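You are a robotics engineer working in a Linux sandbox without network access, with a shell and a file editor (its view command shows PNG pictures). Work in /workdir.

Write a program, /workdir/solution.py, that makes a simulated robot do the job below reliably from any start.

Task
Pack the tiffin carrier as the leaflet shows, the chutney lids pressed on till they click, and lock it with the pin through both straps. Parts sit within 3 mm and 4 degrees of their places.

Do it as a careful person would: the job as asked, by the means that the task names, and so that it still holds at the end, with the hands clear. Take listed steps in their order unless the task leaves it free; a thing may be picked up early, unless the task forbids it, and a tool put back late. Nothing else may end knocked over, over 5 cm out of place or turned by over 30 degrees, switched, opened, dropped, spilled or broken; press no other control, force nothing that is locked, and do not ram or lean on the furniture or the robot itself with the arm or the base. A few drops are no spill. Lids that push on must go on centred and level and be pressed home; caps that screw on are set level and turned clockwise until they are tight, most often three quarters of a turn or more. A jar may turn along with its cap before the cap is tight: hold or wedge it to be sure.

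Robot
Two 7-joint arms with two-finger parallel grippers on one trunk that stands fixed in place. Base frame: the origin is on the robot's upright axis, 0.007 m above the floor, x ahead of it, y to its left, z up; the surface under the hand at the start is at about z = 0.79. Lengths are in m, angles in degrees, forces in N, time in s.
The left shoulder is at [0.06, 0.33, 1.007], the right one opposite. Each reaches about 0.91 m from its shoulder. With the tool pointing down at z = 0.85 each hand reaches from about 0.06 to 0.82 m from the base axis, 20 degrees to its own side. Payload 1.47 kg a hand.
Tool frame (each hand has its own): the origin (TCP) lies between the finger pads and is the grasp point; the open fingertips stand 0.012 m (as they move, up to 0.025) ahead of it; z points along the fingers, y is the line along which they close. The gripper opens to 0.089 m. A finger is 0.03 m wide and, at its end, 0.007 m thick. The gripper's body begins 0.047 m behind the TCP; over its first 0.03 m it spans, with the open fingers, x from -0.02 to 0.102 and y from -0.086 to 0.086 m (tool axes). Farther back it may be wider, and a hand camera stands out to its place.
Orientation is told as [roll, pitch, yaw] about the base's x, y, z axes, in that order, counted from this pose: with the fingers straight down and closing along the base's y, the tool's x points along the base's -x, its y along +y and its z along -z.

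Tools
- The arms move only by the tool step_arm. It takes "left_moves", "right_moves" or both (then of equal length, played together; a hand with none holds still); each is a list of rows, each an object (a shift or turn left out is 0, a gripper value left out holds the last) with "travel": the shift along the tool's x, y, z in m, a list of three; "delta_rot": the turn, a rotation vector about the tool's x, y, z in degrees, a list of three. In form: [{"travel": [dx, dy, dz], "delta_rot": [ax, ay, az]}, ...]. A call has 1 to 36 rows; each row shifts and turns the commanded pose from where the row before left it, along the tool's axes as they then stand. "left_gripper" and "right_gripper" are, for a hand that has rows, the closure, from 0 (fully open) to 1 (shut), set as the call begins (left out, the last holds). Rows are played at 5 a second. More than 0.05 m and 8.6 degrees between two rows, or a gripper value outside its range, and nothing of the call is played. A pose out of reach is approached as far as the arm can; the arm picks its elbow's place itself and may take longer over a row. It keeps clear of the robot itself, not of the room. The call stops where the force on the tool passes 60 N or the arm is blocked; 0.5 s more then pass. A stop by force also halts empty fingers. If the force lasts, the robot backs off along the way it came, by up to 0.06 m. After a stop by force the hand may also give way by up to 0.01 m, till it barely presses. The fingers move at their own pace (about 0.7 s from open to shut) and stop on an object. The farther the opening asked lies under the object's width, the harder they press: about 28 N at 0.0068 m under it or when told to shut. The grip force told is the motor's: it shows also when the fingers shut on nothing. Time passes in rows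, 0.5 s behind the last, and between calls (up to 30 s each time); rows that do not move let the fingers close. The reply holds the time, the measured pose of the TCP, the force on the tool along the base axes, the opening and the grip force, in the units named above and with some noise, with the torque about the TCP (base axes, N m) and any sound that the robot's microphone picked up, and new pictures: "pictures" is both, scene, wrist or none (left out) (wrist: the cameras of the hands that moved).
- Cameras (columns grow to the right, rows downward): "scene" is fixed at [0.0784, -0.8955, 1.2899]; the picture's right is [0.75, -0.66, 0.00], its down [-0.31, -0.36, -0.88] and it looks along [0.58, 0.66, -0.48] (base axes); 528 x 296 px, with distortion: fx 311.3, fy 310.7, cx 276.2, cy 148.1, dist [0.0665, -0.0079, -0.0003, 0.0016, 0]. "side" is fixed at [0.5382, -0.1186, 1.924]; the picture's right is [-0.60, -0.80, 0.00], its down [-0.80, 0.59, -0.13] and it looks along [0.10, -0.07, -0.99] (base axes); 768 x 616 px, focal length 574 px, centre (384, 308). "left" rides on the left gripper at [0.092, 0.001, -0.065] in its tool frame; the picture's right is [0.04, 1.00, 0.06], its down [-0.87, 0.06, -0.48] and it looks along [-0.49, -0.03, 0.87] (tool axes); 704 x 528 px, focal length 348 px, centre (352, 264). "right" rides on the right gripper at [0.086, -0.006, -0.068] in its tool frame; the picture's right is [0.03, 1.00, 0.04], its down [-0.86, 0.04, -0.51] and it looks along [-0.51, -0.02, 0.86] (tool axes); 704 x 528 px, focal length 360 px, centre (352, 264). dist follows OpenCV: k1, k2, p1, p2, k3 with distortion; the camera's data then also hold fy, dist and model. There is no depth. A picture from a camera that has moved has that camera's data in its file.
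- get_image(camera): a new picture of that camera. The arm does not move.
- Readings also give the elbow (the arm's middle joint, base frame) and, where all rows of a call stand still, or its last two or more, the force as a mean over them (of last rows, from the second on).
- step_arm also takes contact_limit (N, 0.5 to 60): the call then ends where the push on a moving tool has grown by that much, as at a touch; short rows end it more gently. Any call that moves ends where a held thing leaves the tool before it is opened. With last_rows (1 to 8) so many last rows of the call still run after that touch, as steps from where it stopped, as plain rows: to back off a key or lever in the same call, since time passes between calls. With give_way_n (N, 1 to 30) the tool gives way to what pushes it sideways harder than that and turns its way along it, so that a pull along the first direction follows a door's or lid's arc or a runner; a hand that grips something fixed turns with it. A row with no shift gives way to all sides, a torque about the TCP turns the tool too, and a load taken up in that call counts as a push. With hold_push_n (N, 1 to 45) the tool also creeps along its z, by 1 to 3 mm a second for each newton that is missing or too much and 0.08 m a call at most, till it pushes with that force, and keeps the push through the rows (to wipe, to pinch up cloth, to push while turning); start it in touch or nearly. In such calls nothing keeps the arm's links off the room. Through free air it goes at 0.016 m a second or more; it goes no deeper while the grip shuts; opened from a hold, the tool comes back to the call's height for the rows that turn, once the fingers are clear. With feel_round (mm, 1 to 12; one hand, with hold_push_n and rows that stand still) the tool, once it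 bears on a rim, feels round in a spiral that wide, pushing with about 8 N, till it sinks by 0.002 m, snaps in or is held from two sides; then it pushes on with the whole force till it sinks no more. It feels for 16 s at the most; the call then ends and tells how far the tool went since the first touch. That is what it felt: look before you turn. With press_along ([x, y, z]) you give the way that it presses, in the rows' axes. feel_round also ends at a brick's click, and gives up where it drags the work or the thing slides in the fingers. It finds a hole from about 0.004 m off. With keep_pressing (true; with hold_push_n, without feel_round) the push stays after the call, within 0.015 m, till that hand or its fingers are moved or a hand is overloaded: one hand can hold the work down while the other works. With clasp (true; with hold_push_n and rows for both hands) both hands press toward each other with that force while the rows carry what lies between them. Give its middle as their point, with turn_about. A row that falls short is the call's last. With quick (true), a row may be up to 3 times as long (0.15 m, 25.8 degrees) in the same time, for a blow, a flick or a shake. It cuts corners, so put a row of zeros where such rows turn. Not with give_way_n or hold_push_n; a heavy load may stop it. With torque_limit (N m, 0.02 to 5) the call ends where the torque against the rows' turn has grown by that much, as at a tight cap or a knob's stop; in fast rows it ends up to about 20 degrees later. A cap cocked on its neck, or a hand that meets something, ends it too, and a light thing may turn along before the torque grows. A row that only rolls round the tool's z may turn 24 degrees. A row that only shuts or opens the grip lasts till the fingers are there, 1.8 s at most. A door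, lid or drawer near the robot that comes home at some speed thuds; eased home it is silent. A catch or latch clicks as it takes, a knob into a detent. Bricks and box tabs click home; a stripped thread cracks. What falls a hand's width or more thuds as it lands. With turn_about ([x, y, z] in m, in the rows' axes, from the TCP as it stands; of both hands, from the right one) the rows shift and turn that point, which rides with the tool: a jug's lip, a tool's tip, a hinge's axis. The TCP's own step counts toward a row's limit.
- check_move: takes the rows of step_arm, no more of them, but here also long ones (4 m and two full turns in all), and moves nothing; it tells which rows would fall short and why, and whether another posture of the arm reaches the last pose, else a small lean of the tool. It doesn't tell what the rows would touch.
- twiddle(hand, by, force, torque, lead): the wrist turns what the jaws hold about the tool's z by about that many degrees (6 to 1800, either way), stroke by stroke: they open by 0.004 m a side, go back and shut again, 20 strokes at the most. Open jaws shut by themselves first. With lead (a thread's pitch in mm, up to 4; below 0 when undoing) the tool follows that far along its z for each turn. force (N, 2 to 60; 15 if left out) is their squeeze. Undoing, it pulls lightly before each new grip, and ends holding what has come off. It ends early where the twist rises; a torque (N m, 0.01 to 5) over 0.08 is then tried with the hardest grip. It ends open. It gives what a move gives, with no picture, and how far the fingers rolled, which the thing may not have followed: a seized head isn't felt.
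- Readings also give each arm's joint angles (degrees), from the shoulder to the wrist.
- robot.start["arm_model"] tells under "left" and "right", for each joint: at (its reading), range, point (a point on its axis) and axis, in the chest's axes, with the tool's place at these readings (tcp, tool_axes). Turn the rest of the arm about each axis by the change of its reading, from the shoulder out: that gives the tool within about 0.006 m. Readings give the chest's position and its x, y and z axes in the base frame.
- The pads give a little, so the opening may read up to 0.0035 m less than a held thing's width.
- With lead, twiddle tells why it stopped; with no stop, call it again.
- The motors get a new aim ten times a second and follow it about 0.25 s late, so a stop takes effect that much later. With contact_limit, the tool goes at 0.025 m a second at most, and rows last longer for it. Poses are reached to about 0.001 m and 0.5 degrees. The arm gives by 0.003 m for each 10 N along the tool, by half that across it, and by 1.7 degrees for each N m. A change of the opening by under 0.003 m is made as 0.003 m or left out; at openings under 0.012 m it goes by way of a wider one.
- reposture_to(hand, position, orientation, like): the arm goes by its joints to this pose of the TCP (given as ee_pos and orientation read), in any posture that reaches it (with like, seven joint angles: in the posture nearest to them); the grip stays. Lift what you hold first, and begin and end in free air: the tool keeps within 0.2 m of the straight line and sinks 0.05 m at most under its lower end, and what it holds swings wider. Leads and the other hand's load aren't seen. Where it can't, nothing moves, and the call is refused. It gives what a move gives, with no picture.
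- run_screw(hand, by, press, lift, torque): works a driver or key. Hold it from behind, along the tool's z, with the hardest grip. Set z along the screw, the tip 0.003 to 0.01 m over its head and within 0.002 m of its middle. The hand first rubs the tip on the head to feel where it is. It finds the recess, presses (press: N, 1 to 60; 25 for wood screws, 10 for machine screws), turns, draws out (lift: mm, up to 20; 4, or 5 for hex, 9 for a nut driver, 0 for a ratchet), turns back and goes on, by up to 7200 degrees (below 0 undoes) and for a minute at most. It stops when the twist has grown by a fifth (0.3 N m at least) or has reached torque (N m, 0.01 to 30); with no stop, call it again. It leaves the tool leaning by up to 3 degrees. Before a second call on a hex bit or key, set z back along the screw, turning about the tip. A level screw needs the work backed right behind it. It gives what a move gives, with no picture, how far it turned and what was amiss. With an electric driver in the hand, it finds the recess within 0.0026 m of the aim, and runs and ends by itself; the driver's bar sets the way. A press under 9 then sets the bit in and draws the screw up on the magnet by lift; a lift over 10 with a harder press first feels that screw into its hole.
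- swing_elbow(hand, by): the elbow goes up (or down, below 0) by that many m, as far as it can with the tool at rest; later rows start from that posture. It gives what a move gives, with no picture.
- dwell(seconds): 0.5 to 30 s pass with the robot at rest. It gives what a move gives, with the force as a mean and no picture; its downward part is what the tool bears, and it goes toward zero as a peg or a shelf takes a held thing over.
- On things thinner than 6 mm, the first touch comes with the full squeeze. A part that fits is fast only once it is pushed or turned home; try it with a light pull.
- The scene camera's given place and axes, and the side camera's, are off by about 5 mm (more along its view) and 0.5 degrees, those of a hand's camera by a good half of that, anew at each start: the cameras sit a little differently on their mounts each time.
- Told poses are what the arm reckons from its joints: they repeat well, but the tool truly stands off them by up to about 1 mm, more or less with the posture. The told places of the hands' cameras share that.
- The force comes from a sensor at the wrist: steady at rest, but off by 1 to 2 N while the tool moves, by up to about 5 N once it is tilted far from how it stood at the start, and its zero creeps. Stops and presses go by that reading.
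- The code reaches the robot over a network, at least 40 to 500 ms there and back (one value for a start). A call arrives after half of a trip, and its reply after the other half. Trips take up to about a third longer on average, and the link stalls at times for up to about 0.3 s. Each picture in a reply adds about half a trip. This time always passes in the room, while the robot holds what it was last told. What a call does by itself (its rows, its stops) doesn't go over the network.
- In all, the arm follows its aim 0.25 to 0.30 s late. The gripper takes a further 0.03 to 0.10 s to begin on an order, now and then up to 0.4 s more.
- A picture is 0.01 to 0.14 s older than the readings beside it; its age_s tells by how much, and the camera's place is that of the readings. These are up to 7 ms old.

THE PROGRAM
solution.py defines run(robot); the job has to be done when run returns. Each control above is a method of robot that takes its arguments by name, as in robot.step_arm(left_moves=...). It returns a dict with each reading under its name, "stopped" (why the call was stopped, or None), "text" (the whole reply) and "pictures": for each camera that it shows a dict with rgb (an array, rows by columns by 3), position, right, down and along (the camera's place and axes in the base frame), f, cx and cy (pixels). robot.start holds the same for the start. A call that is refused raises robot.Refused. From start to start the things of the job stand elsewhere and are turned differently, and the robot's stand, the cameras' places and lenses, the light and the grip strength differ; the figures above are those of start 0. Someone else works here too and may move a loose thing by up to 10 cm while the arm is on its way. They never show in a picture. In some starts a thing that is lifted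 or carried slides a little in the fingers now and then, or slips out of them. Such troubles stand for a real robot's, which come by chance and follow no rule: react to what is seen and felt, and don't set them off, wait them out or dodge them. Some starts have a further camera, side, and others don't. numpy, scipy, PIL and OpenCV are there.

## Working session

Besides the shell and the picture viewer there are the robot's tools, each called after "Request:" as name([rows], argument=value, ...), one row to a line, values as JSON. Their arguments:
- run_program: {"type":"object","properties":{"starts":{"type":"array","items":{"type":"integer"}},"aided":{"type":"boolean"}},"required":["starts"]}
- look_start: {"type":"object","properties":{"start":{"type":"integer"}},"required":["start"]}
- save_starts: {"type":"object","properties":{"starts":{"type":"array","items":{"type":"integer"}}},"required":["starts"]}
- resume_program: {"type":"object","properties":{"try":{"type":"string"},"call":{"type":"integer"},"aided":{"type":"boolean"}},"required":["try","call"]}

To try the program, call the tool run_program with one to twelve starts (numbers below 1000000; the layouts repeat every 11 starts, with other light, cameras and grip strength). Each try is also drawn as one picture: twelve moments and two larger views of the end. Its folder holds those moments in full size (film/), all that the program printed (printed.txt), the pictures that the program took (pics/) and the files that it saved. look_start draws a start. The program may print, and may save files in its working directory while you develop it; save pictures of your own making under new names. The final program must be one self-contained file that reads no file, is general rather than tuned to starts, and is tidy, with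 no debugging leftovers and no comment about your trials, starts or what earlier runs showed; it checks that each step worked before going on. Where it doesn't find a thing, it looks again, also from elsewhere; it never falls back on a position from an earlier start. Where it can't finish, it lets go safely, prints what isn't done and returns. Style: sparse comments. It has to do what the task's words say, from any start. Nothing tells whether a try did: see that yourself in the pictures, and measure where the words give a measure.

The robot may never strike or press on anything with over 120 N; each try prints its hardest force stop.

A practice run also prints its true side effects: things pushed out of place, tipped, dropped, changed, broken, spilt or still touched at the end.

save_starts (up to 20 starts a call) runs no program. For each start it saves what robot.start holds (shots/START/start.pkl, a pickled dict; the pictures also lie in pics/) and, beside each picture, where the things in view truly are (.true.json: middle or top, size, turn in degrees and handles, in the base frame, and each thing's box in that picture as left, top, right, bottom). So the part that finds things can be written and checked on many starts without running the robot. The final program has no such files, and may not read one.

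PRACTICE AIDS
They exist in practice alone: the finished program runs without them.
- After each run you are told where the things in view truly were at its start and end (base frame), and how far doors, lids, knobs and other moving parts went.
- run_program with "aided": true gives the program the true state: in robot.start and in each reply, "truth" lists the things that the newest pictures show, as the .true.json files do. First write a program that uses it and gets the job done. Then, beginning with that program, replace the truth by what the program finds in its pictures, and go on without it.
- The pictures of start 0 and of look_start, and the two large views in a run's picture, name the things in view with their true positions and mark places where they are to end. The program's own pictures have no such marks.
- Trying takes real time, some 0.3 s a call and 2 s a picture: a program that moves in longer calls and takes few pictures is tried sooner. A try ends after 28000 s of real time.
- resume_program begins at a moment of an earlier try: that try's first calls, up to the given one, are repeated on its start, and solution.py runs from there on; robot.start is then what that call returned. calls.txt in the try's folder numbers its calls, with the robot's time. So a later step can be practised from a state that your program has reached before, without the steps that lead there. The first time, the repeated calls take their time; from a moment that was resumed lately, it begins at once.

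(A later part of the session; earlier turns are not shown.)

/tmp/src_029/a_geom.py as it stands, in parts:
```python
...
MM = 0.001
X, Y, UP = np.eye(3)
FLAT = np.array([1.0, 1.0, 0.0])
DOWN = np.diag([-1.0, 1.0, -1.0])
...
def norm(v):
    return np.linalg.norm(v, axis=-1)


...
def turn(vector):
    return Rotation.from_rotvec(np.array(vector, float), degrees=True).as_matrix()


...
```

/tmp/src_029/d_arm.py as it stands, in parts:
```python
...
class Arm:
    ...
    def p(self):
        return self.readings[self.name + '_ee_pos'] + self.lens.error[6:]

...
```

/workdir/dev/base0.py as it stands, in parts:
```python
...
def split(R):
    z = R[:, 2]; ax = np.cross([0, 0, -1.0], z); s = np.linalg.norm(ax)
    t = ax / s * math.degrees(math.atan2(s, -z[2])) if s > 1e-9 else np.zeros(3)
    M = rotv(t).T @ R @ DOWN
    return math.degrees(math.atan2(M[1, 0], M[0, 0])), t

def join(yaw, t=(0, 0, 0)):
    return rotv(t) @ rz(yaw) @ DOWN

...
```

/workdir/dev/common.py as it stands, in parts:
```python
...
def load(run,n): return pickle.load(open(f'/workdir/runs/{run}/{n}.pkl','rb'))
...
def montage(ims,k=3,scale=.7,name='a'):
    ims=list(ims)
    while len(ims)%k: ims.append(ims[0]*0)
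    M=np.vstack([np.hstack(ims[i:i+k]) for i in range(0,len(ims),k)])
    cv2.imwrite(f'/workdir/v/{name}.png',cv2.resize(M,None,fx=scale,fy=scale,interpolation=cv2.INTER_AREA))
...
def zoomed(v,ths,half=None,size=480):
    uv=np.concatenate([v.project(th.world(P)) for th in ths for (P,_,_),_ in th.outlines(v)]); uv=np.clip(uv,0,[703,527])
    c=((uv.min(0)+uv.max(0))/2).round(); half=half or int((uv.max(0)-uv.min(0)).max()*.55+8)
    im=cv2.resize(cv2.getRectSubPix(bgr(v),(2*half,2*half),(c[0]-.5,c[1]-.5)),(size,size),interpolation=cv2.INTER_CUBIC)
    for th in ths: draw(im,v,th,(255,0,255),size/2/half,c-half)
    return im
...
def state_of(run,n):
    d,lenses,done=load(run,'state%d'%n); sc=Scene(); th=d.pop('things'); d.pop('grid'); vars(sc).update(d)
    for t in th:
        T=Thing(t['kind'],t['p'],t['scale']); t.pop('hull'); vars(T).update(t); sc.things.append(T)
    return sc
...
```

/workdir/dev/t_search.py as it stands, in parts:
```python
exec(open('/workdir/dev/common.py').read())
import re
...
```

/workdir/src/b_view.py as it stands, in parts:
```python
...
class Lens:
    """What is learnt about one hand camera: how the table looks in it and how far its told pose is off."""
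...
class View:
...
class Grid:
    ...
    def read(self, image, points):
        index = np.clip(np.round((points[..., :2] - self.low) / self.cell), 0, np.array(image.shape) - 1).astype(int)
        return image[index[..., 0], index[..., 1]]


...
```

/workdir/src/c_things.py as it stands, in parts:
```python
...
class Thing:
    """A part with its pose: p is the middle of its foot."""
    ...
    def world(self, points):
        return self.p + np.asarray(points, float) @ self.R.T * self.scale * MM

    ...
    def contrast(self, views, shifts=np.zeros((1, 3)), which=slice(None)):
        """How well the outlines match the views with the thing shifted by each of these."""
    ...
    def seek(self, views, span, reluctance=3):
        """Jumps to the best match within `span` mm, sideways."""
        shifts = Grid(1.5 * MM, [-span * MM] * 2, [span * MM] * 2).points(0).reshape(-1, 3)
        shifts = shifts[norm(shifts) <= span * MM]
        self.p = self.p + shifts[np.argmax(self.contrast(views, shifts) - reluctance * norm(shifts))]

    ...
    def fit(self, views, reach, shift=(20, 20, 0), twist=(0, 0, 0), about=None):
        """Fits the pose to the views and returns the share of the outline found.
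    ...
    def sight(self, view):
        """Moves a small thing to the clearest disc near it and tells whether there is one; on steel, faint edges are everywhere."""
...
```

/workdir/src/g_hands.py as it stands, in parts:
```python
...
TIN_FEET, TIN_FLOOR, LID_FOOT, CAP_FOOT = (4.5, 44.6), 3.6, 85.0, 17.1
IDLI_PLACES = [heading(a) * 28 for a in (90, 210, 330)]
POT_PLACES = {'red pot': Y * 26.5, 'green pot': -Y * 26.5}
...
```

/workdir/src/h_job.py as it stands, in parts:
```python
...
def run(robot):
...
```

```bash
cd /workdir && cp dev/final_035.py solution.py && md5sum solution.py && python dev/check.py 036; for s in 203 204 205; do echo "== $s"; grep -E "=====|sight|  down" runs/036_start$s/log.txt | cut -c1-210; done
```

```text
905517b9ca745bb7230f351d33dac54b  solution.py
036_203 tin 1.0 1.4 idli 0.8/0.5 1.7/1.5 1.3/1.9 pot 1.8/0.8 0.6/0.9 cap 9.9 9.9 lid 1.0 -1° z109.1 pin 1.3T5! [-1.3 -0.1  0.5]
036_204 tin 1.0 0.0 idli 0.9/1.5 1.4/1.1 0.8/1.8 pot 0.7/0.7 1.2/1.2 cap 10.1 10.1 lid 0.0 -1° z108.9 pin 1.3T32! [ 0.9  1.  -0.1]
036_205 tin 1.0 0.0 idli 0.9/0.3 2.0/1.2 1.0/1.2 pot 0.2/0.2 0.8/0.8 cap 9.4 9.4 lid 1.4 1° z108.2 pin 2.0T9! [ 0.3  2.  -0.8]
036_206 tin 1.0 1.4 idli 0.8/1.4 1.3/0.3 1.9/1.8 pot 0.5/1.8 1.1/1.5 cap 10.6 10.6 lid 0.0 0° z108.4 pin 0.1T4! [-0.1 -0.   0.5]
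036_207 tin 1.0 0.0 idli 0.8/0.3 0.3/1.2 2.2/1.7 pot 1.1/1.1 0.5/0.5 cap 10.1 10.1 lid 0.0 0° z108.8 pin 1.5T14! [-1.   1.1 -0.8]
036_210 tin 1.0 0.0 idli 1.1/0.1 0.6/0.9 0.8/0.6 pot 1.0/1.0 1.7/1.7 cap 9.8 9.8 lid 0.0 0° z109.4 pin 0.6T4! [ 0.6 -0.2 -0. ]
== 203
===== the frame
===== the lower tin
    down v026 [0.88, 0.88] play [0.  0.2] top d [ 0.2 -0.9  0.4] tilt 0.0/0 frame 1.00 d [ 0.1 -0.1  0.2] yaw -89.3 -89.0 eye [-35.  10. 252.]
===== the idlis
    down v032 [0.88, 0.88] play [ 0.4 -0.1] top d [-0.  -0.6  0.4] tilt 0.0/0 frame 0.90 d [-0.4  0.6  0.2] yaw -89.3 -89.0 eye [  9.  26. 254.]
    sight idli True [1.0, 1.0] moved [-0.7 -0.9  0. ] TRUTH d [ 0.6 -0.2  0.5] tilt 0.0/0 v032
    down v037 [0.84, 0.84] play [0.1 0.3] top d [ 0.2 -0.7  0.4] tilt 0.0/0 frame 0.84 d [0.1 0.1 0.2] yaw -89.0 -89.0 eye [-51. -59. 239.]
    sight idli True [0.9, 0.9] moved [ 1.1 -1.1  0. ] TRUTH d [-0.3 -1.4  0.5] tilt 0.0/0 v037
    down v042 [0.88, 0.88] play [0.  0.6] top d [0.3 0.1 0.4] tilt 0.0/0 frame 0.97 d [0.3 0.5 0.2] yaw -89.0 -89.0 eye [ 26.  -8. 253.]
    sight idli True [0.99, 0.99] moved [1.7 0.2 0. ] TRUTH d [0.2 0.4 0.5] tilt 0.0/0 v042
    down v045 [0.88, 0.88] play [0.1 0.5] top d [ 0.3 -0.2  0.4] tilt 0.0/0 frame 0.97 d [0.2 0.4 0.2] yaw -89.1 -89.0 eye [ 26.  -9. 254.]
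    sight idli True [0.99, 0.99] moved [-0.1  0.3  0. ] TRUTH d [0.5 0.1 0.5] tilt 0.0/0 v045
    down v046 [0.88, 0.88] play [0.2 0.1] top d [ 0.5 -0.2  0.4] tilt 0.0/0 frame 0.97 d [0.3 0.7 0.2] yaw -89.1 -89.0 eye [ 26.  -9. 253.]
    sight idli True [0.9, 0.9] moved [-0.4  0.6  0. ] TRUTH d [0.7 0.7 0.5] tilt 0.0/0 v046
    down v047 [0.88, 0.88] play [0.2 0.2] top d [ 0.5 -0.2  0.4] tilt 0.0/0 frame 0.97 d [0.3 0.6 0.2] yaw -89.1 -89.0 eye [ 26.  -9. 253.]
    sight idli True [0.99, 0.99] moved [0.2 0.8 0. ] TRUTH d [ 0.2 -0.1  0.5] tilt 0.0/0 v047
===== the upper tin
    down v052 [0.88, 0.88] play [-0.   1.4] top d [ 0.4 -0.8 -0.1] tilt 0.0/0 frame 0.94 d [ 0.4 -0.2  0.2] yaw -89.1 -89.0 eye [  0. -11. 331.]
===== the red pot
    down v058 [0.74, 0.74] play [0.4 1. ] top d [ 0.4 -0.6 -0.1] tilt 0.0/0 frame 0.90 d [-0.   0.4  0.2] yaw -89.3 -89.0 eye [ -7.  24. 282.]
    sight pot True [1.0, 1.0] moved [0.2 0.2 0. ] TRUTH d [ 0.5 -0.6  0.2] tilt 0.0/0 v058
===== the green pot
    down v063 [0.73, 0.73] play [0.5 1.1] top d [ 0.2 -0.9 -0.1] tilt 0.0/0 frame 0.94 d [-0.3 -0.   0.2] yaw -89.3 -89.0 eye [ -9.  25. 282.]
    sight pot True [1.0, 1.0] moved [1.  0.4 0. ] TRUTH d [ 0.2 -0.4  0.2] tilt 0.0/0 v063
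===== the lid of the red pot
    down v064 [0.74, 0.74] play [0.5 1.1] top d [ 0.5 -0.8 -0.1] tilt 0.0/0 frame 0.91 d [0.1 0.1 0.2] yaw -89.3 -89.0 eye [ -7.  25. 282.]
    sight pot True [1.0, 1.0] moved [-0.  0.  0.] TRUTH d [ 0.5 -0.8  0.2] tilt 0.0/0 v064
    down v069 [0.72, 0.72] play [0.5 1.1] top d [ 0.6 -1.  -0.1] tilt 0.0/0 frame 0.92 d [ 0.1 -0.1  0.2] yaw -89.3 -89.0 eye [ -7.  24. 281.]
    sight cap True [0.99, 0.99, 0.32] moved [-0.9  0.3  0. ] TRUTH d [-0.4 -0.8 -0.3] tilt 0.0/0 v069
    down v070 [0.87, 0.87] play [-0.1  1.3] top d [ 0.8 -0.6 -0.1] tilt 0.0/0 frame 0.83 d [0.9 0.2 0.2] yaw -88.7 -89.0 eye [ -8.  -1. 331.]
    sight cap True [0.93, 0.93, 0.35, 0.28] moved [-0.5 -0.4  0. ] TRUTH d [ 0.3 -0.7  0.7] tilt 0.0/0 v070
===== the lid of the green pot
    down v071 [0.87, 0.87] play [0.8 1.3] top d [ 0.8 -0.6 -0.1] tilt 0.0/0 frame 0.91 d [-0.   0.1  0.2] yaw -89.5 -89.0 eye [ -9.  -0. 331.]
    sight pot True [1.0, 1.0] moved [-0.1 -0.   0. ] TRUTH d [ 0.7 -0.1  0.2] tilt 0.0/0 v071
    down v076 [0.73, 0.73] play [0.6 1.1] top d [ 0.5 -0.6 -0.1] tilt 0.0/0 frame 0.93 d [-0.1  0.3  0.2] yaw -89.3 -89.0 eye [ -7.  24. 282.]
    sight cap True [1.0, 1.0] moved [-0.5  0.1  0. ] TRUTH d [-1.  -0.1 -0.3] tilt 0.0/0 v076
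    down v077 [0.87, 0.87] play [-0.1  1.2] top d [ 0.9 -0.7 -0.1] tilt 0.0/0 frame 0.80 d [1.  0.  0.2] yaw -88.6 -89.0 eye [ -9.  -1. 331.]
    sight cap True [1.0, 1.0, 0.31] moved [ 0.1 -0.3  0. ] TRUTH d [ 0.6 -0.6  0.7] tilt 0.0/0 v077
===== the check of the pots
    down v078 [0.87, 0.87] play [-0.1  1.3] top d [ 0.7 -0.7 -0.1] tilt 0.0/0 frame 0.84 d [0.8 0.  0.2] yaw -88.7 -89.0 eye [ -9.   1. 331.]
    down v080 [0.87, 0.87] play [1.1 1.3] top d [ 0.8 -0.7 -0.1] tilt 0.0/0 frame 0.88 d [-0.2 -0.   0.2] yaw -89.6 -89.0 eye [ -8.   1. 331.]
    sight cap True [0.99, 0.99] moved [0. 0. 0.] TRUTH d [ 0.4 -0.8  0.7] tilt 0.0/0 v080
    down v081 [0.87, 0.87] play [1.1 1.3] top d [ 0.9 -0.7 -0.1] tilt 0.0/0 frame 0.87 d [-0.2  0.   0.2] yaw -89.6 -89.0 eye [ -8.   1. 331.]
    sight cap True [1.0, 1.0, 0.32] moved [-0.  -0.1  0. ] TRUTH d [ 0.5 -0.6  0.7] tilt 0.0/0 v081
===== the lid
    down v086 [0.79, 0.79] play [-1.1 -0.2] top d [-0.2 -0.  -0.5] tilt 0.0/0 frame 0.82 d [-0.1  0.1  0.2] yaw -89.3 -89.0 eye [  9.  26. 282.]
===== the pin
    down v090 [0.91, 0.91] play [-1.1 -0.2] top d [ 0.1 -0.2 -0.5] tilt 0.0/0 frame 0.90 d [0.2 0.  0.2] yaw -89.3 -89.0 eye [ -4.  -5. 333.]
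    down v092 [0.91, 0.91] play [-1.2 -0.2] top d [-0.2 -0.2 -0.5] tilt 0.0/0 frame 0.87 d [-0.  -0.   0.2] yaw -89.3 -89.0 eye [-10.  -4. 331.]
> sight_pin [371] pin -0.0000
    down v097 [0.91, 0.91] play [-1.  -0.4] top d [ 0.1 -0.1 -0.5] tilt 0.0/0 frame 0.88 d [0.1 0.3 0.2] yaw -89.3 -89.0 eye [-28.  -9. 329.]
< sight_pin True
== 204
===== the frame
===== the lower tin
    down v026 [0.89, 0.89] play [0.6 0.1] top d [ 0.3 -0.3 -0.3] tilt 0.0/0 frame 0.91 d [-0.3 -0.4  0.1] yaw -90.2 -90.0 eye [ -8. -16. 303.]
===== the idlis
    down v032 [0.86, 0.86] play [ 0.7 -0.1] top d [ 0.1 -0.3 -0.3] tilt 0.0/0 frame 0.97 d [-0.6 -0.2  0.1] yaw -89.9 -90.0 eye [-11.  32. 253.]
    sight idli True [1.0, 1.0] moved [-0.9  0.2  0. ] TRUTH d [-0.1 -0.2 -0.1] tilt 0.0/0 v032
    down v037 [0.88, 0.88] play [0.3 0.3] top d [-0.1  0.1 -0.3] tilt 0.0/0 frame 0.96 d [-0.4 -0.2  0.1] yaw -90.0 -90.0 eye [ 32.  15. 253.]
    sight idli True [0.99, 0.99] moved [-0.7  1.   0. ] TRUTH d [-0.1  0.3 -0.1] tilt 0.0/0 v037
    down v042 [0.88, 0.88] play [-0.2 -0. ] top d [ 0.4 -0.3 -0.3] tilt 0.0/0 frame 0.96 d [ 0.6 -0.2  0.1] yaw -89.5 -90.0 eye [ 26. -23. 253.]
    sight idli True [0.97, 0.97] moved [0.  1.1 0. ] TRUTH d [-0.7  0.5 -0.1] tilt 0.0/0 v042
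    down v043 [0.89, 0.89] play [-0.   0.1] top d [ 0.4 -0.2 -0.3] tilt 0.0/0 frame 0.99 d [ 0.5 -0.2  0.1] yaw -89.7 -90.0 eye [ 26. -22. 253.]
    sight idli True [0.97, 0.97] moved [-0.3  0.4  0. ] TRUTH d [-0.1  0.2 -0.1] tilt 0.0/0 v043
    down v044 [0.89, 0.89] play [-0.2  0. ] top d [-0.  -0.2 -0.3] tilt 0.0/0 frame 0.97 d [ 0.2 -0.2  0.1] yaw -89.5 -90.0 eye [ 26. -23. 252.]
    sight idli True [0.99, 0.99] moved [-0.1 -0.1  0. ] TRUTH d [-0.1 -0.1 -0.1] tilt 0.0/0 v044
===== the upper tin
    down v049 [0.88, 0.88] play [ 0.9 -0.3] top d [-0.3  0.6 -0.4] tilt 0.0/0 frame 0.90 d [-0.2 -0.2  0.1] yaw -89.9 -90.0 eye [-13.  16. 330.]
===== the red pot
    down v055 [0.79, 0.79] play [ 1.  -0.1] top d [-0.2 -0.5 -0.4] tilt 0.0/0 frame 0.95 d [-0.2 -0.4  0.1] yaw -89.9 -90.0 eye [-11.  23. 281.]
    sight pot True [1.0, 1.0] moved [0.2 0.2 0. ] TRUTH d [-0.1 -0.1  0. ] tilt 0.0/0 v055
===== the green pot
    down v060 [0.81, 0.81] play [ 1.  -0.2] top d [-0.3 -0.4 -0.4] tilt 0.0/0 frame 0.97 d [-0.4 -0.3  0.1] yaw -90.0 -90.0 eye [-12.  22. 282.]
    sight pot True [1.0, 1.0] moved [-0.1 -0.   0. ] TRUTH d [-0.3 -0.4  0. ] tilt 0.0/0 v060
===== the lid of the red pot
    down v061 [0.8, 0.8] play [ 1.1 -0.2] top d [-0.4 -0.3 -0.4] tilt 0.0/0 frame 0.94 d [-0.5 -0.1  0.1] yaw -89.9 -90.0 eye [-11.  22. 282.]
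    sight pot True [1.0, 1.0] moved [-0.1 -0.   0. ] TRUTH d [-0.4  0.1  0. ] tilt 0.0/0 v061
    down v066 [0.8, 0.8] play [ 1.  -0.1] top d [-0.2 -0.4 -0.4] tilt 0.0/0 frame 0.98 d [-0.3 -0.4  0.1] yaw -89.9 -90.0 eye [-11.  21. 282.]
    sight cap True [0.86, 0.86] moved [-1.1  0.4  0. ] TRUTH d [-0.5  0.1 -0.6] tilt 0.0/0 v066
    down v067 [0.88, 0.88] play [ 0.8 -0. ] top d [-0.2  0.  -0.4] tilt 0.0/0 frame 0.98 d [0.1 0.  0.1] yaw -89.8 -90.0 eye [-15.   8. 331.]
    sight cap True [0.99, 0.99, 0.33] moved [-0.4 -0.2  0. ] TRUTH d [-0.8  0.3  0.4] tilt 0.0/0 v067
    down v070 [0.72, 0.72] play [1.2 0.2] top d [-0.5 -0.1 -0.4] tilt 0.0/0 frame 0.84 d [-0.7 -0.3  0.1] yaw -90.0 -90.0 eye [ 22.  31. 279.]
    sight cap True [1.0, 1.0] moved [ 0.5 -0.1  0. ] TRUTH d [-1.   0.9  0.4] tilt 0.0/0 v070
===== the lid of the green pot
    down v071 [0.73, 0.73] play [1.1 0.2] top d [-0.4 -0.1 -0.4] tilt 0.0/0 frame 0.87 d [-0.5 -0.2  0.1] yaw -90.0 -90.0 eye [ 21.  30. 280.]
    sight pot True [1.0, 1.0] moved [-0.1 -0.2  0. ] TRUTH d [-0.5 -0.3  0. ] tilt 0.0/0 v071
    down v076 [0.8, 0.8] play [ 1.1 -0.1] top d [-0.2 -0.2 -0.4] tilt 0.0/0 frame 0.95 d [-0.3 -0.1  0.1] yaw -90.0 -90.0 eye [-10.  22. 282.]
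    sight cap True [1.0, 1.0] moved [-0.9 -0.5  0. ] TRUTH d [-0.2  0.1 -0.6] tilt 0.0/0 v076
    down v077 [0.88, 0.88] play [ 1.1 -0. ] top d [-0.1 -0.3 -0.4] tilt 0.0/0 frame 0.96 d [-0.2 -0.3  0.1] yaw -89.9 -90.0 eye [-16.  -1. 331.]
    sight cap True [0.86, 0.86] moved [-0.2 -0.2  0. ] TRUTH d [-0.3 -0.2  0.4] tilt 0.0/0 v077
    down v080 [0.73, 0.73] play [1.2 0.2] top d [-0.1  0.3 -0.4] tilt 0.0/0 frame 0.83 d [-0.3  0.1  0.1] yaw -90.0 -90.0 eye [ 21.  31. 280.]
    sight cap True [0.94, 0.92] moved [0.  0.4 0. ] TRUTH d [-0.1  0.7  0.4] tilt 0.0/0 v080
===== the check of the pots
    down v081 [0.73, 0.73] play [1.3 0.2] top d [-0.1  0.3 -0.4] tilt 0.0/0 frame 0.83 d [-0.4  0.1  0.1] yaw -90.0 -90.0 eye [ 21.  31. 280.]
    down v083 [0.74, 0.74] play [1.2 0.1] top d [-0.2 -0.2 -0.4] tilt 0.0/0 frame 0.91 d [-0.4 -0.3  0.1] yaw -90.1 -90.0 eye [-13.  34. 280.]
    sight cap True [0.99, 0.99] moved [-0.  -0.3  0. ] TRUTH d [-0.7 -0.6  0.4] tilt 0.0/0 v083
    down v084 [0.74, 0.74] play [1.1 0.1] top d [-0.3 -0.3 -0.4] tilt 0.0/0 frame 0.92 d [-0.4 -0.3  0.1] yaw -90.1 -90.0 eye [-12.  33. 280.]
    sight cap True [1.0, 1.0] moved [0.2 0.1 0. ] TRUTH d [0.  0.2 0.4] tilt 0.0/0 v084
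===== the lid
    down v089 [0.9, 0.9] play [0.  0.5] top d [ 0.1  0.4 -0.4] tilt 0.0/0 frame 0.91 d [ 0.1 -0.   0.1] yaw -89.9 -90.0 eye [-19.   6. 330.]
===== the pin
    down v093 [0.87, 0.87] play [0.  0.7] top d [ 0.2  0.6 -0.4] tilt 0.0/0 frame 0.87 d [ 0.2 -0.1  0.1] yaw -90.0 -90.0 eye [  7.   9. 331.]
    down v095 [0.89, 0.89] play [-0.   0.7] top d [-0.   0.3 -0.4] tilt 0.0/0 frame 0.84 d [-0.  -0.4  0.1] yaw -89.8 -90.0 eye [  2.   8. 332.]
> sight_pin [397] pin -0.0000
    down v100 [0.91, 0.91] play [0.3 0.6] top d [ 0.2  0.1 -0.4] tilt 0.0/0 frame 0.84 d [-0.1 -0.6  0.1] yaw -89.9 -90.0 eye [ -6. -14. 332.]
< sight_pin True
== 205
===== the frame
===== the lower tin
    down v026 [0.88, 0.88] play [ 0.4 -0.3] top d [-0.2  1.   0.5] tilt 0.0/0 frame 0.88 d [0.4 1.3 0.7] yaw -89.9 -90.0 eye [ -8.  11. 255.]
===== the idlis
    down v032 [0.88, 0.88] play [ 0.9 -0.2] top d [-0.3  0.7  0.5] tilt 0.0/0 frame 0.91 d [-0.2  0.9  0.7] yaw -90.2 -90.0 eye [-12.   6. 255.]
    sight idli True [1.0, 1.0, 0.53] moved [-0.2 -0.3  0. ] TRUTH d [-0.1  0.7  0.1] tilt 0.0/0 v032
    down v043 [0.88, 0.88] play [ 1.  -0.1] top d [0.1 0.5 0.5] tilt 0.0/0 frame 0.95 d [0.1 0.6 0.7] yaw -90.4 -90.0 eye [ -7.  13. 303.]
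    sight idli True [0.99, 0.99] moved [-0.1  0.   0. ] TRUTH d [0.2 0.4 0.1] tilt 0.0/0 v043
===== the idlis
    down v044 [0.87, 0.87] play [ 1. -0.] top d [-0.   0.3  0.5] tilt 0.0/0 frame 0.93 d [-0.   0.4  0.7] yaw -90.4 -90.0 eye [ -7.  12. 303.]
    sight idli True [1.0, 1.0, 0.43] moved [0.  0.1 0. ] TRUTH d [0.1 0.4 0.1] tilt 0.0/0 v044
    down v049 [0.88, 0.88] play [ 0.8 -0.4] top d [-0.4  0.9  0.5] tilt 0.0/0 frame 0.89 d [-0.2  1.3  0.7] yaw -90.2 -90.0 eye [ -7.  11. 255.]
    sight idli True [0.97, 0.97] moved [-1.2  1.3  0. ] TRUTH d [-1.7  1.   0.1] tilt 0.0/0 v049
    down v052 [0.88, 0.88] play [ 0.7 -0.2] top d [0.2 0.6 0.5] tilt 0.0/0 frame 0.93 d [0.5 0.8 0.7] yaw -90.4 -90.0 eye [-11. -34. 253.]
    sight idli True [1.0, 1.0] moved [ 0.2 -0.4  0. ] TRUTH d [-0.8  0.1  0.1] tilt 0.0/0 v052
    down v057 [0.88, 0.88] play [ 1.  -0.2] top d [0.1 0.9 0.5] tilt 0.0/0 frame 0.77 d [0.1 1.  0.7] yaw -90.2 -90.0 eye [ 13.   1. 255.]
    sight idli True [1.0, 1.0] moved [0.7 0.5 0. ] TRUTH d [-0.5 -0.1  0.1] tilt 0.0/0 v057
    down v058 [0.88, 0.88] play [ 1.  -0.2] top d [0.2 0.8 0.5] tilt 0.0/0 frame 0.77 d [0.2 1.  0.7] yaw -90.2 -90.0 eye [ 13.   1. 255.]
    sight idli True [0.97, 0.97, 0.5] moved [ 0.3 -0.3  0. ] TRUTH d [0.6 0.6 0.1] tilt 0.0/0 v058
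    down v059 [0.86, 0.86] play [ 0.9 -0.2] top d [0.  0.8 0.5] tilt 0.0/0 frame 0.78 d [0.1 1.1 0.7] yaw -90.1 -90.0 eye [ 11.   1. 256.]
    sight idli True [0.92, 0.9] moved [-0.3  0.3  0. ] TRUTH d [-1.2  0.7  0.1] tilt 0.0/0 v059
===== the upper tin
    down v064 [0.73, 0.73] play [-0.1  0.1] top d [-0.3  0.1 -0. ] tilt 0.0/0 frame 0.86 d [-1.1  1.   0.7] yaw -90.3 -90.0 eye [ -8.  11. 283.]
===== the red pot
    down v070 [0.81, 0.81] play [0.1 0.6] top d [ 0.   0.1 -0. ] tilt 0.0/0 frame 0.92 d [-1.1  0.6  0.7] yaw -90.3 -90.0 eye [ -7.  12. 330.]
    sight pot True [1.0, 1.0] moved [0.4 0.1 0. ] TRUTH d [-0.5 -0.  -0.1] tilt 0.0/0 v070
===== the green pot
    down v075 [0.8, 0.8] play [0.2 0.9] top d [-0.3  0.7 -0. ] tilt 0.0/0 frame 0.95 d [-0.4  0.7  0.7] yaw -90.0 -90.0 eye [ -7.  13. 330.]
    sight pot True [1.0, 1.0] moved [-0.2 -0.1  0. ] TRUTH d [ 0.3  0.5 -0.1] tilt 0.0/0 v075
===== the lid of the red pot
    down v076 [0.8, 0.8] play [0.5 0.9] top d [-0.2  0.6 -0. ] tilt 0.0/0 frame 0.92 d [-0.7  0.8  0.7] yaw -90.3 -90.0 eye [ -7.  13. 331.]
    sight pot True [1.0, 1.0] moved [-0.  -0.1  0. ] TRUTH d [ 0.3  0.4 -0.1] tilt 0.0/0 v076
    down v081 [0.88, 0.88] play [0.4 0.9] top d [-0.3 -0.6 -0. ] tilt 0.0/0 frame 0.81 d [-0.7  0.5  0.7] yaw -89.8 -90.0 eye [ -2. -11. 283.]
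    sight cap True [0.99, 0.99, 0.32] moved [ 0.5 -0.3  0. ] TRUTH d [-0.2  0.  -1. ] tilt 0.0/0 v081
    down v082 [0.79, 0.79] play [-0.2  0.8] top d [-0.9  0.4 -0. ] tilt 0.0/0 frame 0.94 d [0.3 0.6 0.7] yaw -89.9 -90.0 eye [  0.  14. 330.]
    sight cap True [1.0, 1.0] moved [-0.6 -0.1  0. ] TRUTH d [-0.4 -0.1  1. ] tilt 0.0/0 v082
===== the lid of the green pot
    down v083 [0.81, 0.81] play [0.  0.8] top d [-0.3  0.4 -0. ] tilt 0.0/0 frame 0.95 d [0.7 0.6 0.7] yaw -90.1 -90.0 eye [  1.  13. 331.]
    sight pot True [1.0, 1.0] moved [ 0. -0.  0.] TRUTH d [ 0.3  0.2 -0.1] tilt 0.0/0 v083
    down v088 [0.88, 0.88] play [0.6 0.6] top d [-0.6  0.1 -0. ] tilt 0.0/0 frame 0.79 d [-0.2  0.5  0.7] yaw -90.4 -90.0 eye [ -1. -11. 283.]
    sight cap True [1.0, 1.0, 0.29] moved [-0.  -0.3  0. ] TRUTH d [-0.5 -0.3 -1. ] tilt 0.0/0 v088
    down v089 [0.8, 0.8] play [ 0. -0.] top d [ 0.2  0.8 -0. ] tilt 0.0/0 frame 0.93 d [0.2 0.8 0.7] yaw -90.2 -90.0 eye [  0.  14. 330.]
    sight cap True [1.0, 1.0] moved [0.1 0.2 0. ] TRUTH d [-0.5 -0.4 -0. ] tilt 0.0/0 v089
===== the check of the pots
    down v090 [0.8, 0.8] play [-0.1 -0. ] top d [ 0.2  0.7 -0. ] tilt 0.0/0 frame 0.94 d [0.3 0.7 0.7] yaw -90.1 -90.0 eye [  0.  13. 330.]
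    down v092 [0.81, 0.81] play [-0.1 -0. ] top d [ 0.3  0.8 -0. ] tilt 0.0/0 frame 0.93 d [0.3 0.8 0.7] yaw -90.1 -90.0 eye [  1.  13. 331.]
    sight cap True [1.0, 1.0] moved [-0.2  0.2  0. ] TRUTH d [-0.4  0.5  1. ] tilt 0.0/0 v092
    down v093 [0.81, 0.81] play [-0.1 -0. ] top d [ 0.2  0.8 -0. ] tilt 0.0/0 frame 0.94 d [0.3 0.8 0.7] yaw -90.1 -90.0 eye [  1.  13. 331.]
    sight cap True [1.0, 1.0] moved [0. 0. 0.] TRUTH d [-0.5 -0.4 -0. ] tilt 0.0/0 v093
===== the lid
    down v098 [0.81, 0.81] play [0.5 0.3] top d [-0.5  0.1 -0.4] tilt 0.0/0 frame 0.99 d [-0.   0.8  0.7] yaw -90.2 -90.0 eye [-12.   4. 284.]
===== the pin
    down v110 [0.85, 0.85] play [0.4 0.2] top d [-0.3 -0.  -0.4] tilt 0.0/0 frame 0.95 d [0.3 0.8 0.7] yaw -90.2 -90.0 eye [ -6.  12. 331.]
===== the pin
    down v113 [0.81, 0.81] play [0.4 0.5] top d [-0.3  0.1 -0.4] tilt 0.0/0 frame 0.87 d [0.3 0.5 0.7] yaw -90.1 -90.0 eye [ 13.   4. 283.]
    down v115 [0.79, 0.79] play [0.1 0.5] top d [-0.7  0.2 -0.4] tilt 0.0/0 frame 0.83 d [0.2 0.7 0.7] yaw -90.0 -90.0 eye [ 14.   9. 285.]
> sight_pin [452] pin -0.0000
    down v120 [0.88, 0.88] play [0.1 0.3] top d [-0.4 -0.1 -0.4] tilt 0.0/0 frame 0.84 d [0.5 0.6 0.7] yaw -89.4 -90.0 eye [-11.   7. 332.]
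< sight_pin True
```

```bash
cd /workdir && cat dev/common.py; cat runs/035_start203/pics/408_right.json; echo; python - <<'E'
import json,glob,numpy as np
for s,c in ((203,(.612,0)),(204,(.591,0)),(205,(.569,.02))):
    print(s,[f.split('/')[-1][:-5] for f in sorted(glob.glob(f'runs/035_start{s}/pics/*.json')) if 'true' not in f and ('left' in f or 'right' in f) and (d:=json.load(open(f))) and np.hypot(*(np.array(d.get('position',[9,9,9])[:2])-c))<.06 and d['position'][2]>.93])
E
```

```text
import glob,pickle,sys,time
for _f in sorted(glob.glob('/workdir/src/[a-y]_*.py')): exec(compile(open(_f).read(),_f,'exec'))
np.set_printoptions(precision=4,suppress=True,linewidth=200)
def load(run,n): return pickle.load(open(f'/workdir/runs/{run}/{n}.pkl','rb'))
def views_of(run,pat,lenses):
    out=[]
    for f in sorted(glob.glob(f'/workdir/runs/{run}/{pat}.pkl')):
        d=pickle.load(open(f,'rb')); v=View(d,lenses[d['hand']],d['p'],d['R'],d['w']); v.name=f.split('/')[-1][:-4]; v.truth=d['truth']; v.hand=d['hand']; out.append(v)
    return out
def setup(run):
    lenses={'left':Lens(),'right':Lens()}
    S=views_of(run,'s_*',lenses)
    for l in lenses.values(): l.learn_table([v for v in S if v.lens is l])
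    return lenses,S
def montage(ims,k=3,scale=.7,name='a'):
    ims=list(ims)
    while len(ims)%k: ims.append(ims[0]*0)
    M=np.vstack([np.hstack(ims[i:i+k]) for i in range(0,len(ims),k)])
    cv2.imwrite(f'/workdir/v/{name}.png',cv2.resize(M,None,fx=scale,fy=scale,interpolation=cv2.INTER_AREA))
def bgr(v): return np.clip(v.rgb[...,::-1],0,255).astype(np.uint8).copy()
NAME={'tin':'tiffin tin','lid':'tiffin lid','frame':'tiffin frame','cap':'chutney pot lid','idli':'idli','pin':'locking pin'}
def calibrated(k):
    run=f'007_start{k}'; lenses,S=setup(run); T=load(run,'truth'); C=views_of(run,'c_*',lenses)
    fr=T['tiffin frame'][0]; z0=fr['foot_top_z'][0]; s=fr['size'][0]/.128
    tr=[(n,t) for n in ('tin','lid','frame') for t in T[NAME[n]]]
    rings=[Thing('ring',np.r_[t['centre'][:2],z0+s*MM*PROFILE[n][0][1]],s) for n,t in tr]
    calibrate(S+C,rings)
    s=np.mean([r.scale*59/PROFILE[n][0][0] for r,(n,t) in zip(rings,tr)])
    z0=np.mean([r.p[2]-s*MM*PROFILE[n][0][1] for r,(n,t) in zip(rings,tr)])
    return lenses,S,C,views_of(run,'h_*',lenses),T,z0,s
def draw(im,v,th,col=(0,255,255),zoom=1,org=(0,0)):
    for (P,_,_),cue in th.outlines(v):
        for u in v.project(th.world(P)): cv2.circle(im,tuple((((u-org+.5)*zoom-.5)*16).astype(int)),12,col,-1,cv2.LINE_AA,4)
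    return im
def zoomed(v,ths,half=None,size=480):
    uv=np.concatenate([v.project(th.world(P)) for th in ths for (P,_,_),_ in th.outlines(v)]); uv=np.clip(uv,0,[703,527])
    c=((uv.min(0)+uv.max(0))/2).round(); half=half or int((uv.max(0)-uv.min(0)).max()*.55+8)
    im=cv2.resize(cv2.getRectSubPix(bgr(v),(2*half,2*half),(c[0]-.5,c[1]-.5)),(size,size),interpolation=cv2.INTER_CUBIC)
    for th in ths: draw(im,v,th,(255,0,255),size/2/half,c-half)
    return im
def vload(run,n,lenses=None):
    d=load(run,n if isinstance(n,str) else 'v%03d'%n); d['rgb']=cv2.imdecode(d['rgb'],1)
    if lenses: lens=lenses[d['hand']]
    else: lens=Lens(); vars(lens).update(d['lens']); lens.error=np.r_[d['err'],0,0,0][:9]
    v=View(d,lens,d['p'],d['R'],d['w']); v.truth=d['truth']; v.hand=d['hand']; v.name=str(n); return v
def survey_views(k):
    lenses={'left':Lens(),'right':Lens()}
    S=[vload(f'008_start{k}',i,lenses) for i in range(8)]
    for l in lenses.values(): l.learn_table([v for v in S if v.lens is l])
    return lenses,S,load(f'007_start{k%11}','truth')
def state_of(run,n):
    d,lenses,done=load(run,'state%d'%n); sc=Scene(); th=d.pop('things'); d.pop('grid'); vars(sc).update(d)
    for t in th:
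        T=Thing(t['kind'],t['p'],t['scale']); t.pop('hull'); vars(T).update(t); sc.things.append(T)
    return sc
def first_sweep(run):
    lenses={'left':Lens(),'right':Lens()}
    for i in (14,15,16,17,18,19,20,21,22,23,24,25,26,27,28,29,30,35,40,45,50,55):
        try: d=load(run,'v%03d'%i)
        except FileNotFoundError: break
        if d['err'].any(): lenses[d['hand']].error=d['err']
    S=[vload(run,i,lenses) for i in range(8)]
    for v in S: v.told_p=v.told_p+v.lens.error[6:]; v.refresh()
    for l in lenses.values(): l.learn_table([v for v in S if v.lens is l])
    n=min(int(f.split('state')[-1][:-4]) for f in glob.glob(f'/workdir/runs/{run}/state*.pkl'))
    old=state_of(run,n); sc=Scene(); sc.z,sc.scale=old.z,old.scale
    return sc,S
def sweeps(pat):
    import re
    for d in sorted(glob.glob('/workdir/runs/'+pat)):
        for m in re.finditer(r'> look_round.*?look v(\d+)',open(d+'/log.txt').read(),re.S): yield d.split('/')[-1],int(m.group(1))
def sweep_at(run,n):
    sc,S=first_sweep(run)
    if n:
        S=[vload(run,n+i) for i in range(8)]
        for h in ('left','right'):
            H=[v for v in S if v.hand==h]; H[0].lens.learn_table(H)
            for v in H: v.lens=H[0].lens
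    T=list({(u['name'],tuple(u['centre'])):u for v in S for u in v.truth or []}.values())
    sc.middle=norm(sc.grid.xy-(.62,-.05))<.3
    return sc,S,T
TN=dict(NAME,dish='steel idli dish'); TN.update({'red pot':'tomato chutney pot','green pot':'mint chutney pot'})
{"position": [0.6112, -0.0246, 0.8875], "right": [0.9964, 0.0826, 0.0149], "down": [0.064, -0.8624, 0.5022], "along": [0.0544, -0.4995, -0.8646], "f": 422.2, "cx": 352.0, "cy": 264.0, "age_s": 0.02}
203 ['049_left', '114_right', '142_left', '174_left', '185_left', '187_left', '189_left', '212_left', '226_right', '237_right', '257_right', '259_right', '269_right', '280_right', '293_right', '295_right', '315_right', '328_right', '330_right', '334_right', '350_left', '352_left', '364_left', '374_left', '388_left', '397_left', '418_right']
204 ['052_left', '057_left', '119_right', '147_left', '169_left', '179_left', '190_left', '192_left', '194_left', '219_left', '233_right', '244_right', '264_right', '266_right', '276_right', '287_right', '301_right', '317_left', '319_left', '361_right', '363_right', '383_right', '400_right', '402_right', '406_right', '409_right', '420_left', '422_left', '433_left', '446_left', '455_left', '477_right', '479_right', '489_right']
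205 ['049_left', '055_left', '118_left', '144_left', '166_left', '178_left', '188_left', '190_left', '193_left', '215_left', '239_right', '259_right', '261_right', '290_right', '292_right', '312_right', '330_right', '332_right', '352_right', '369_right', '385_left', '387_left', '391_left', '404_left', '406_left', '428_left', '442_left', '453_left', '466_right', '469_right', '472_right', '476_right']
```

```bash
cd /workdir && cat > dev/t_end.py <<'E'
exec(open('/workdir/dev/common.py').read())
import json
def pic(run,n):
    d=json.load(open(f'/workdir/runs/{run}/pics/{n}.json')); d['rgb']=cv2.imread(f'/workdir/runs/{run}/pics/{n}.png')[...,::-1]
    old=run.replace('035','036'); lens=Lens()
    for f in sorted(glob.glob(f'/workdir/runs/{old}/v0[3-9]*.pkl')):
        e=pickle.load(open(f,'rb'))
        if e['hand'] in n: vars(lens).update(e['lens']); break
    return View(d,lens,np.array(d['position'])-UP*-5,DOWN,0.0)
ims=[]
for st,s,c,yaw,zc,names,level in ((203,1.01,(.612,0),-89,.762,['350_left','352_left'],1),(204,1.0,(.591,0),-89.3,.753,['420_left','422_left'],1),(205,1.06,(.569,.02),-89.3,.815,['188_left','190_left','193_left'],0)):
    s=state_of(f'036_start{st}',max(int(f.split('state')[-1][:-4]) for f in glob.glob(f'/workdir/runs/036_start{st}/state*.pkl'))).scale
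    for n in names:
        v=pic(f'035_start{st}',n); v.clear[2:-2,2:-2]=1
        fr=Thing('frame',[*c,zc-55.25*s*MM],s,yaw); fr.filled=TIN_FEET[level]+44.3
        tin=Thing('tin',fr.world(UP*TIN_FEET[level]),s); tin.seek([v],4); sh=tin.fit([v],3)
        tw=[]
        for y in np.linspace(-3,3,5):
            t=copy.copy(fr); t.p=tin.p*FLAT+UP*fr.p[2]; t.R=turn(UP*y)@t.R; t.seek([v],3); t.fit([v],2,(4,4,0),(0,0,4)); tw.append(t)
        fr=max(tw,key=lambda t:t.contrast([v])[0]); out=[]; ths=[tin,fr]
        for q in (POT_PLACES.values() if level else IDLI_PLACES):
            goal=fr.world(q+UP*(TIN_FEET[level]+TIN_FLOOR+CAP_FOOT*level)); t=Thing('cap' if level else 'idli',goal,s,cue='any'); ok=t.sight(v); ths.append(t)
            out.append('%s %s frame %.1f tin %.1f'%(ok,((t.p-goal)[:2]*1e3).round(1),norm((t.p-goal)*FLAT)*1e3,norm((t.p-goal-tin.p+fr.p)*FLAT)*1e3))
        print(st,n,'s %.3f share %.2f yaw %.1f'%(s,sh,fr.yaw),'play',((tin.p-fr.p)[:2]*1e3).round(1),' | '.join(out))
    ims.append(zoomed(v,ths))
montage(ims,3,1,'end')
E
python dev/t_end.py
```

```text
203 350_left s 1.011 share 0.71 yaw -89.0 play [ 0.5 -0.3] True [ 1.3 -0.5] frame 1.4 tin 0.8 | True [0.6 0.9] frame 1.1 tin 1.3
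203 352_left s 1.011 share 0.70 yaw -88.9 play [ 0.3 -0.4] True [ 1.1 -0.7] frame 1.3 tin 0.8 | True [0.5 0.9] frame 1.1 tin 1.3
204 420_left s 0.996 share 0.55 yaw -89.8 play [0.5 0.5] True [1. 0.] frame 1.0 tin 0.7 | False [0. 0.] frame 0.0 tin 0.7
204 422_left s 0.996 share 0.15 yaw -94.1 play [ 2.1 -0.5] False [0. 0.] frame 0.0 tin 2.1 | False [0. 0.] frame 0.0 tin 2.1
205 188_left s 1.060 share 0.88 yaw -89.6 play [ 0.5 -0.5] True [ 0.2 -0.4] frame 0.4 tin 0.3 | True [ 1.  -0.6] frame 1.2 tin 0.6 | True [1.7 0.2] frame 1.7 tin 1.4
205 190_left s 1.060 share 0.86 yaw -89.5 play [ 0.4 -0.5] True [ 0.2 -0.4] frame 0.5 tin 0.3 | True [ 1.9 -0.1] frame 1.9 tin 1.5 | True [1.6 0.2] frame 1.6 tin 1.4
205 193_left s 1.060 share 0.88 yaw -89.5 play [ 0.4 -0.7] True [ 0.1 -0.6] frame 0.6 tin 0.4 | True [ 0.9 -0.9] frame 1.2 tin 0.5 | True [1.6 0.1] frame 1.6 tin 1.4
```

View /workdir/v/end.png

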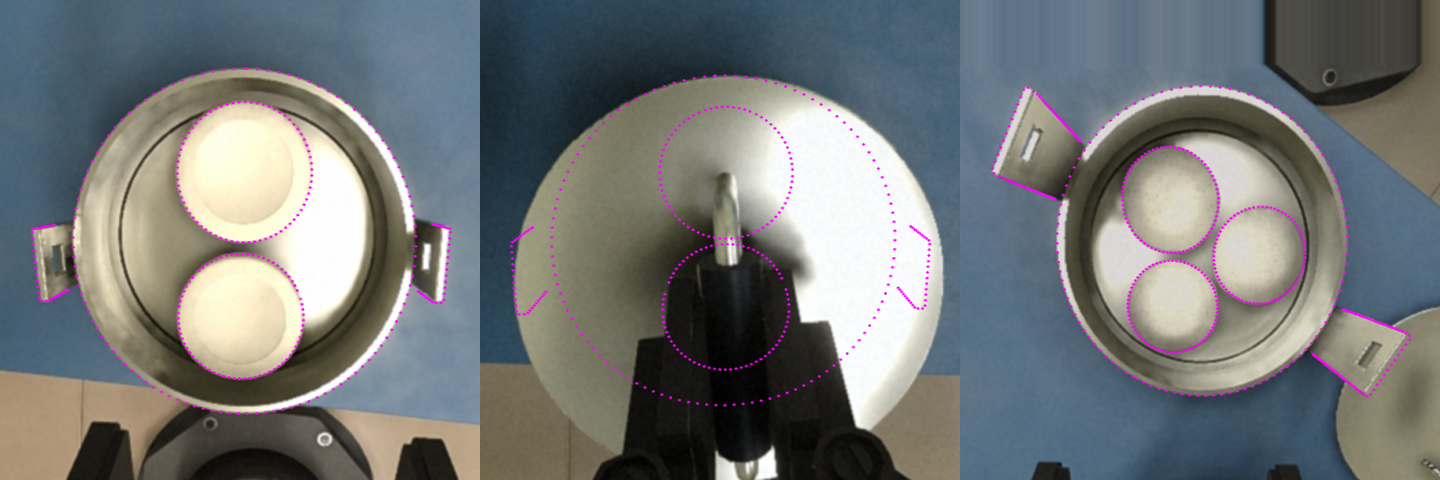

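```bash
cd /workdir && sed -i "s/\['420_left','422_left'\]/['402_right','406_right','409_right']/" dev/t_end.py && python dev/t_end.py | grep ^204; md5sum solution.py; cat src/[a-h]_*.py | md5sum
```

```text
204 402_right s 0.996 share 0.89 yaw -89.7 play [0.5 0.5] True [0.9 0. ] frame 0.9 tin 0.5 | True [0.3 1. ] frame 1.0 tin 0.6
204 406_right s 0.996 share 0.89 yaw -89.1 play [-0.2  0.5] True [ 0.1 -0.3] frame 0.3 tin 0.8 | True [-0.5  1.3] frame 1.4 tin 0.9
204 409_right s 0.996 share 0.89 yaw -89.1 play [-0.2  0.5] True [ 0.1 -0.2] frame 0.3 tin 0.9 | True [-0.4  1.3] frame 1.4 tin 0.8
905517b9ca745bb7230f351d33dac54b  solution.py
905517b9ca745bb7230f351d33dac54b  -
```

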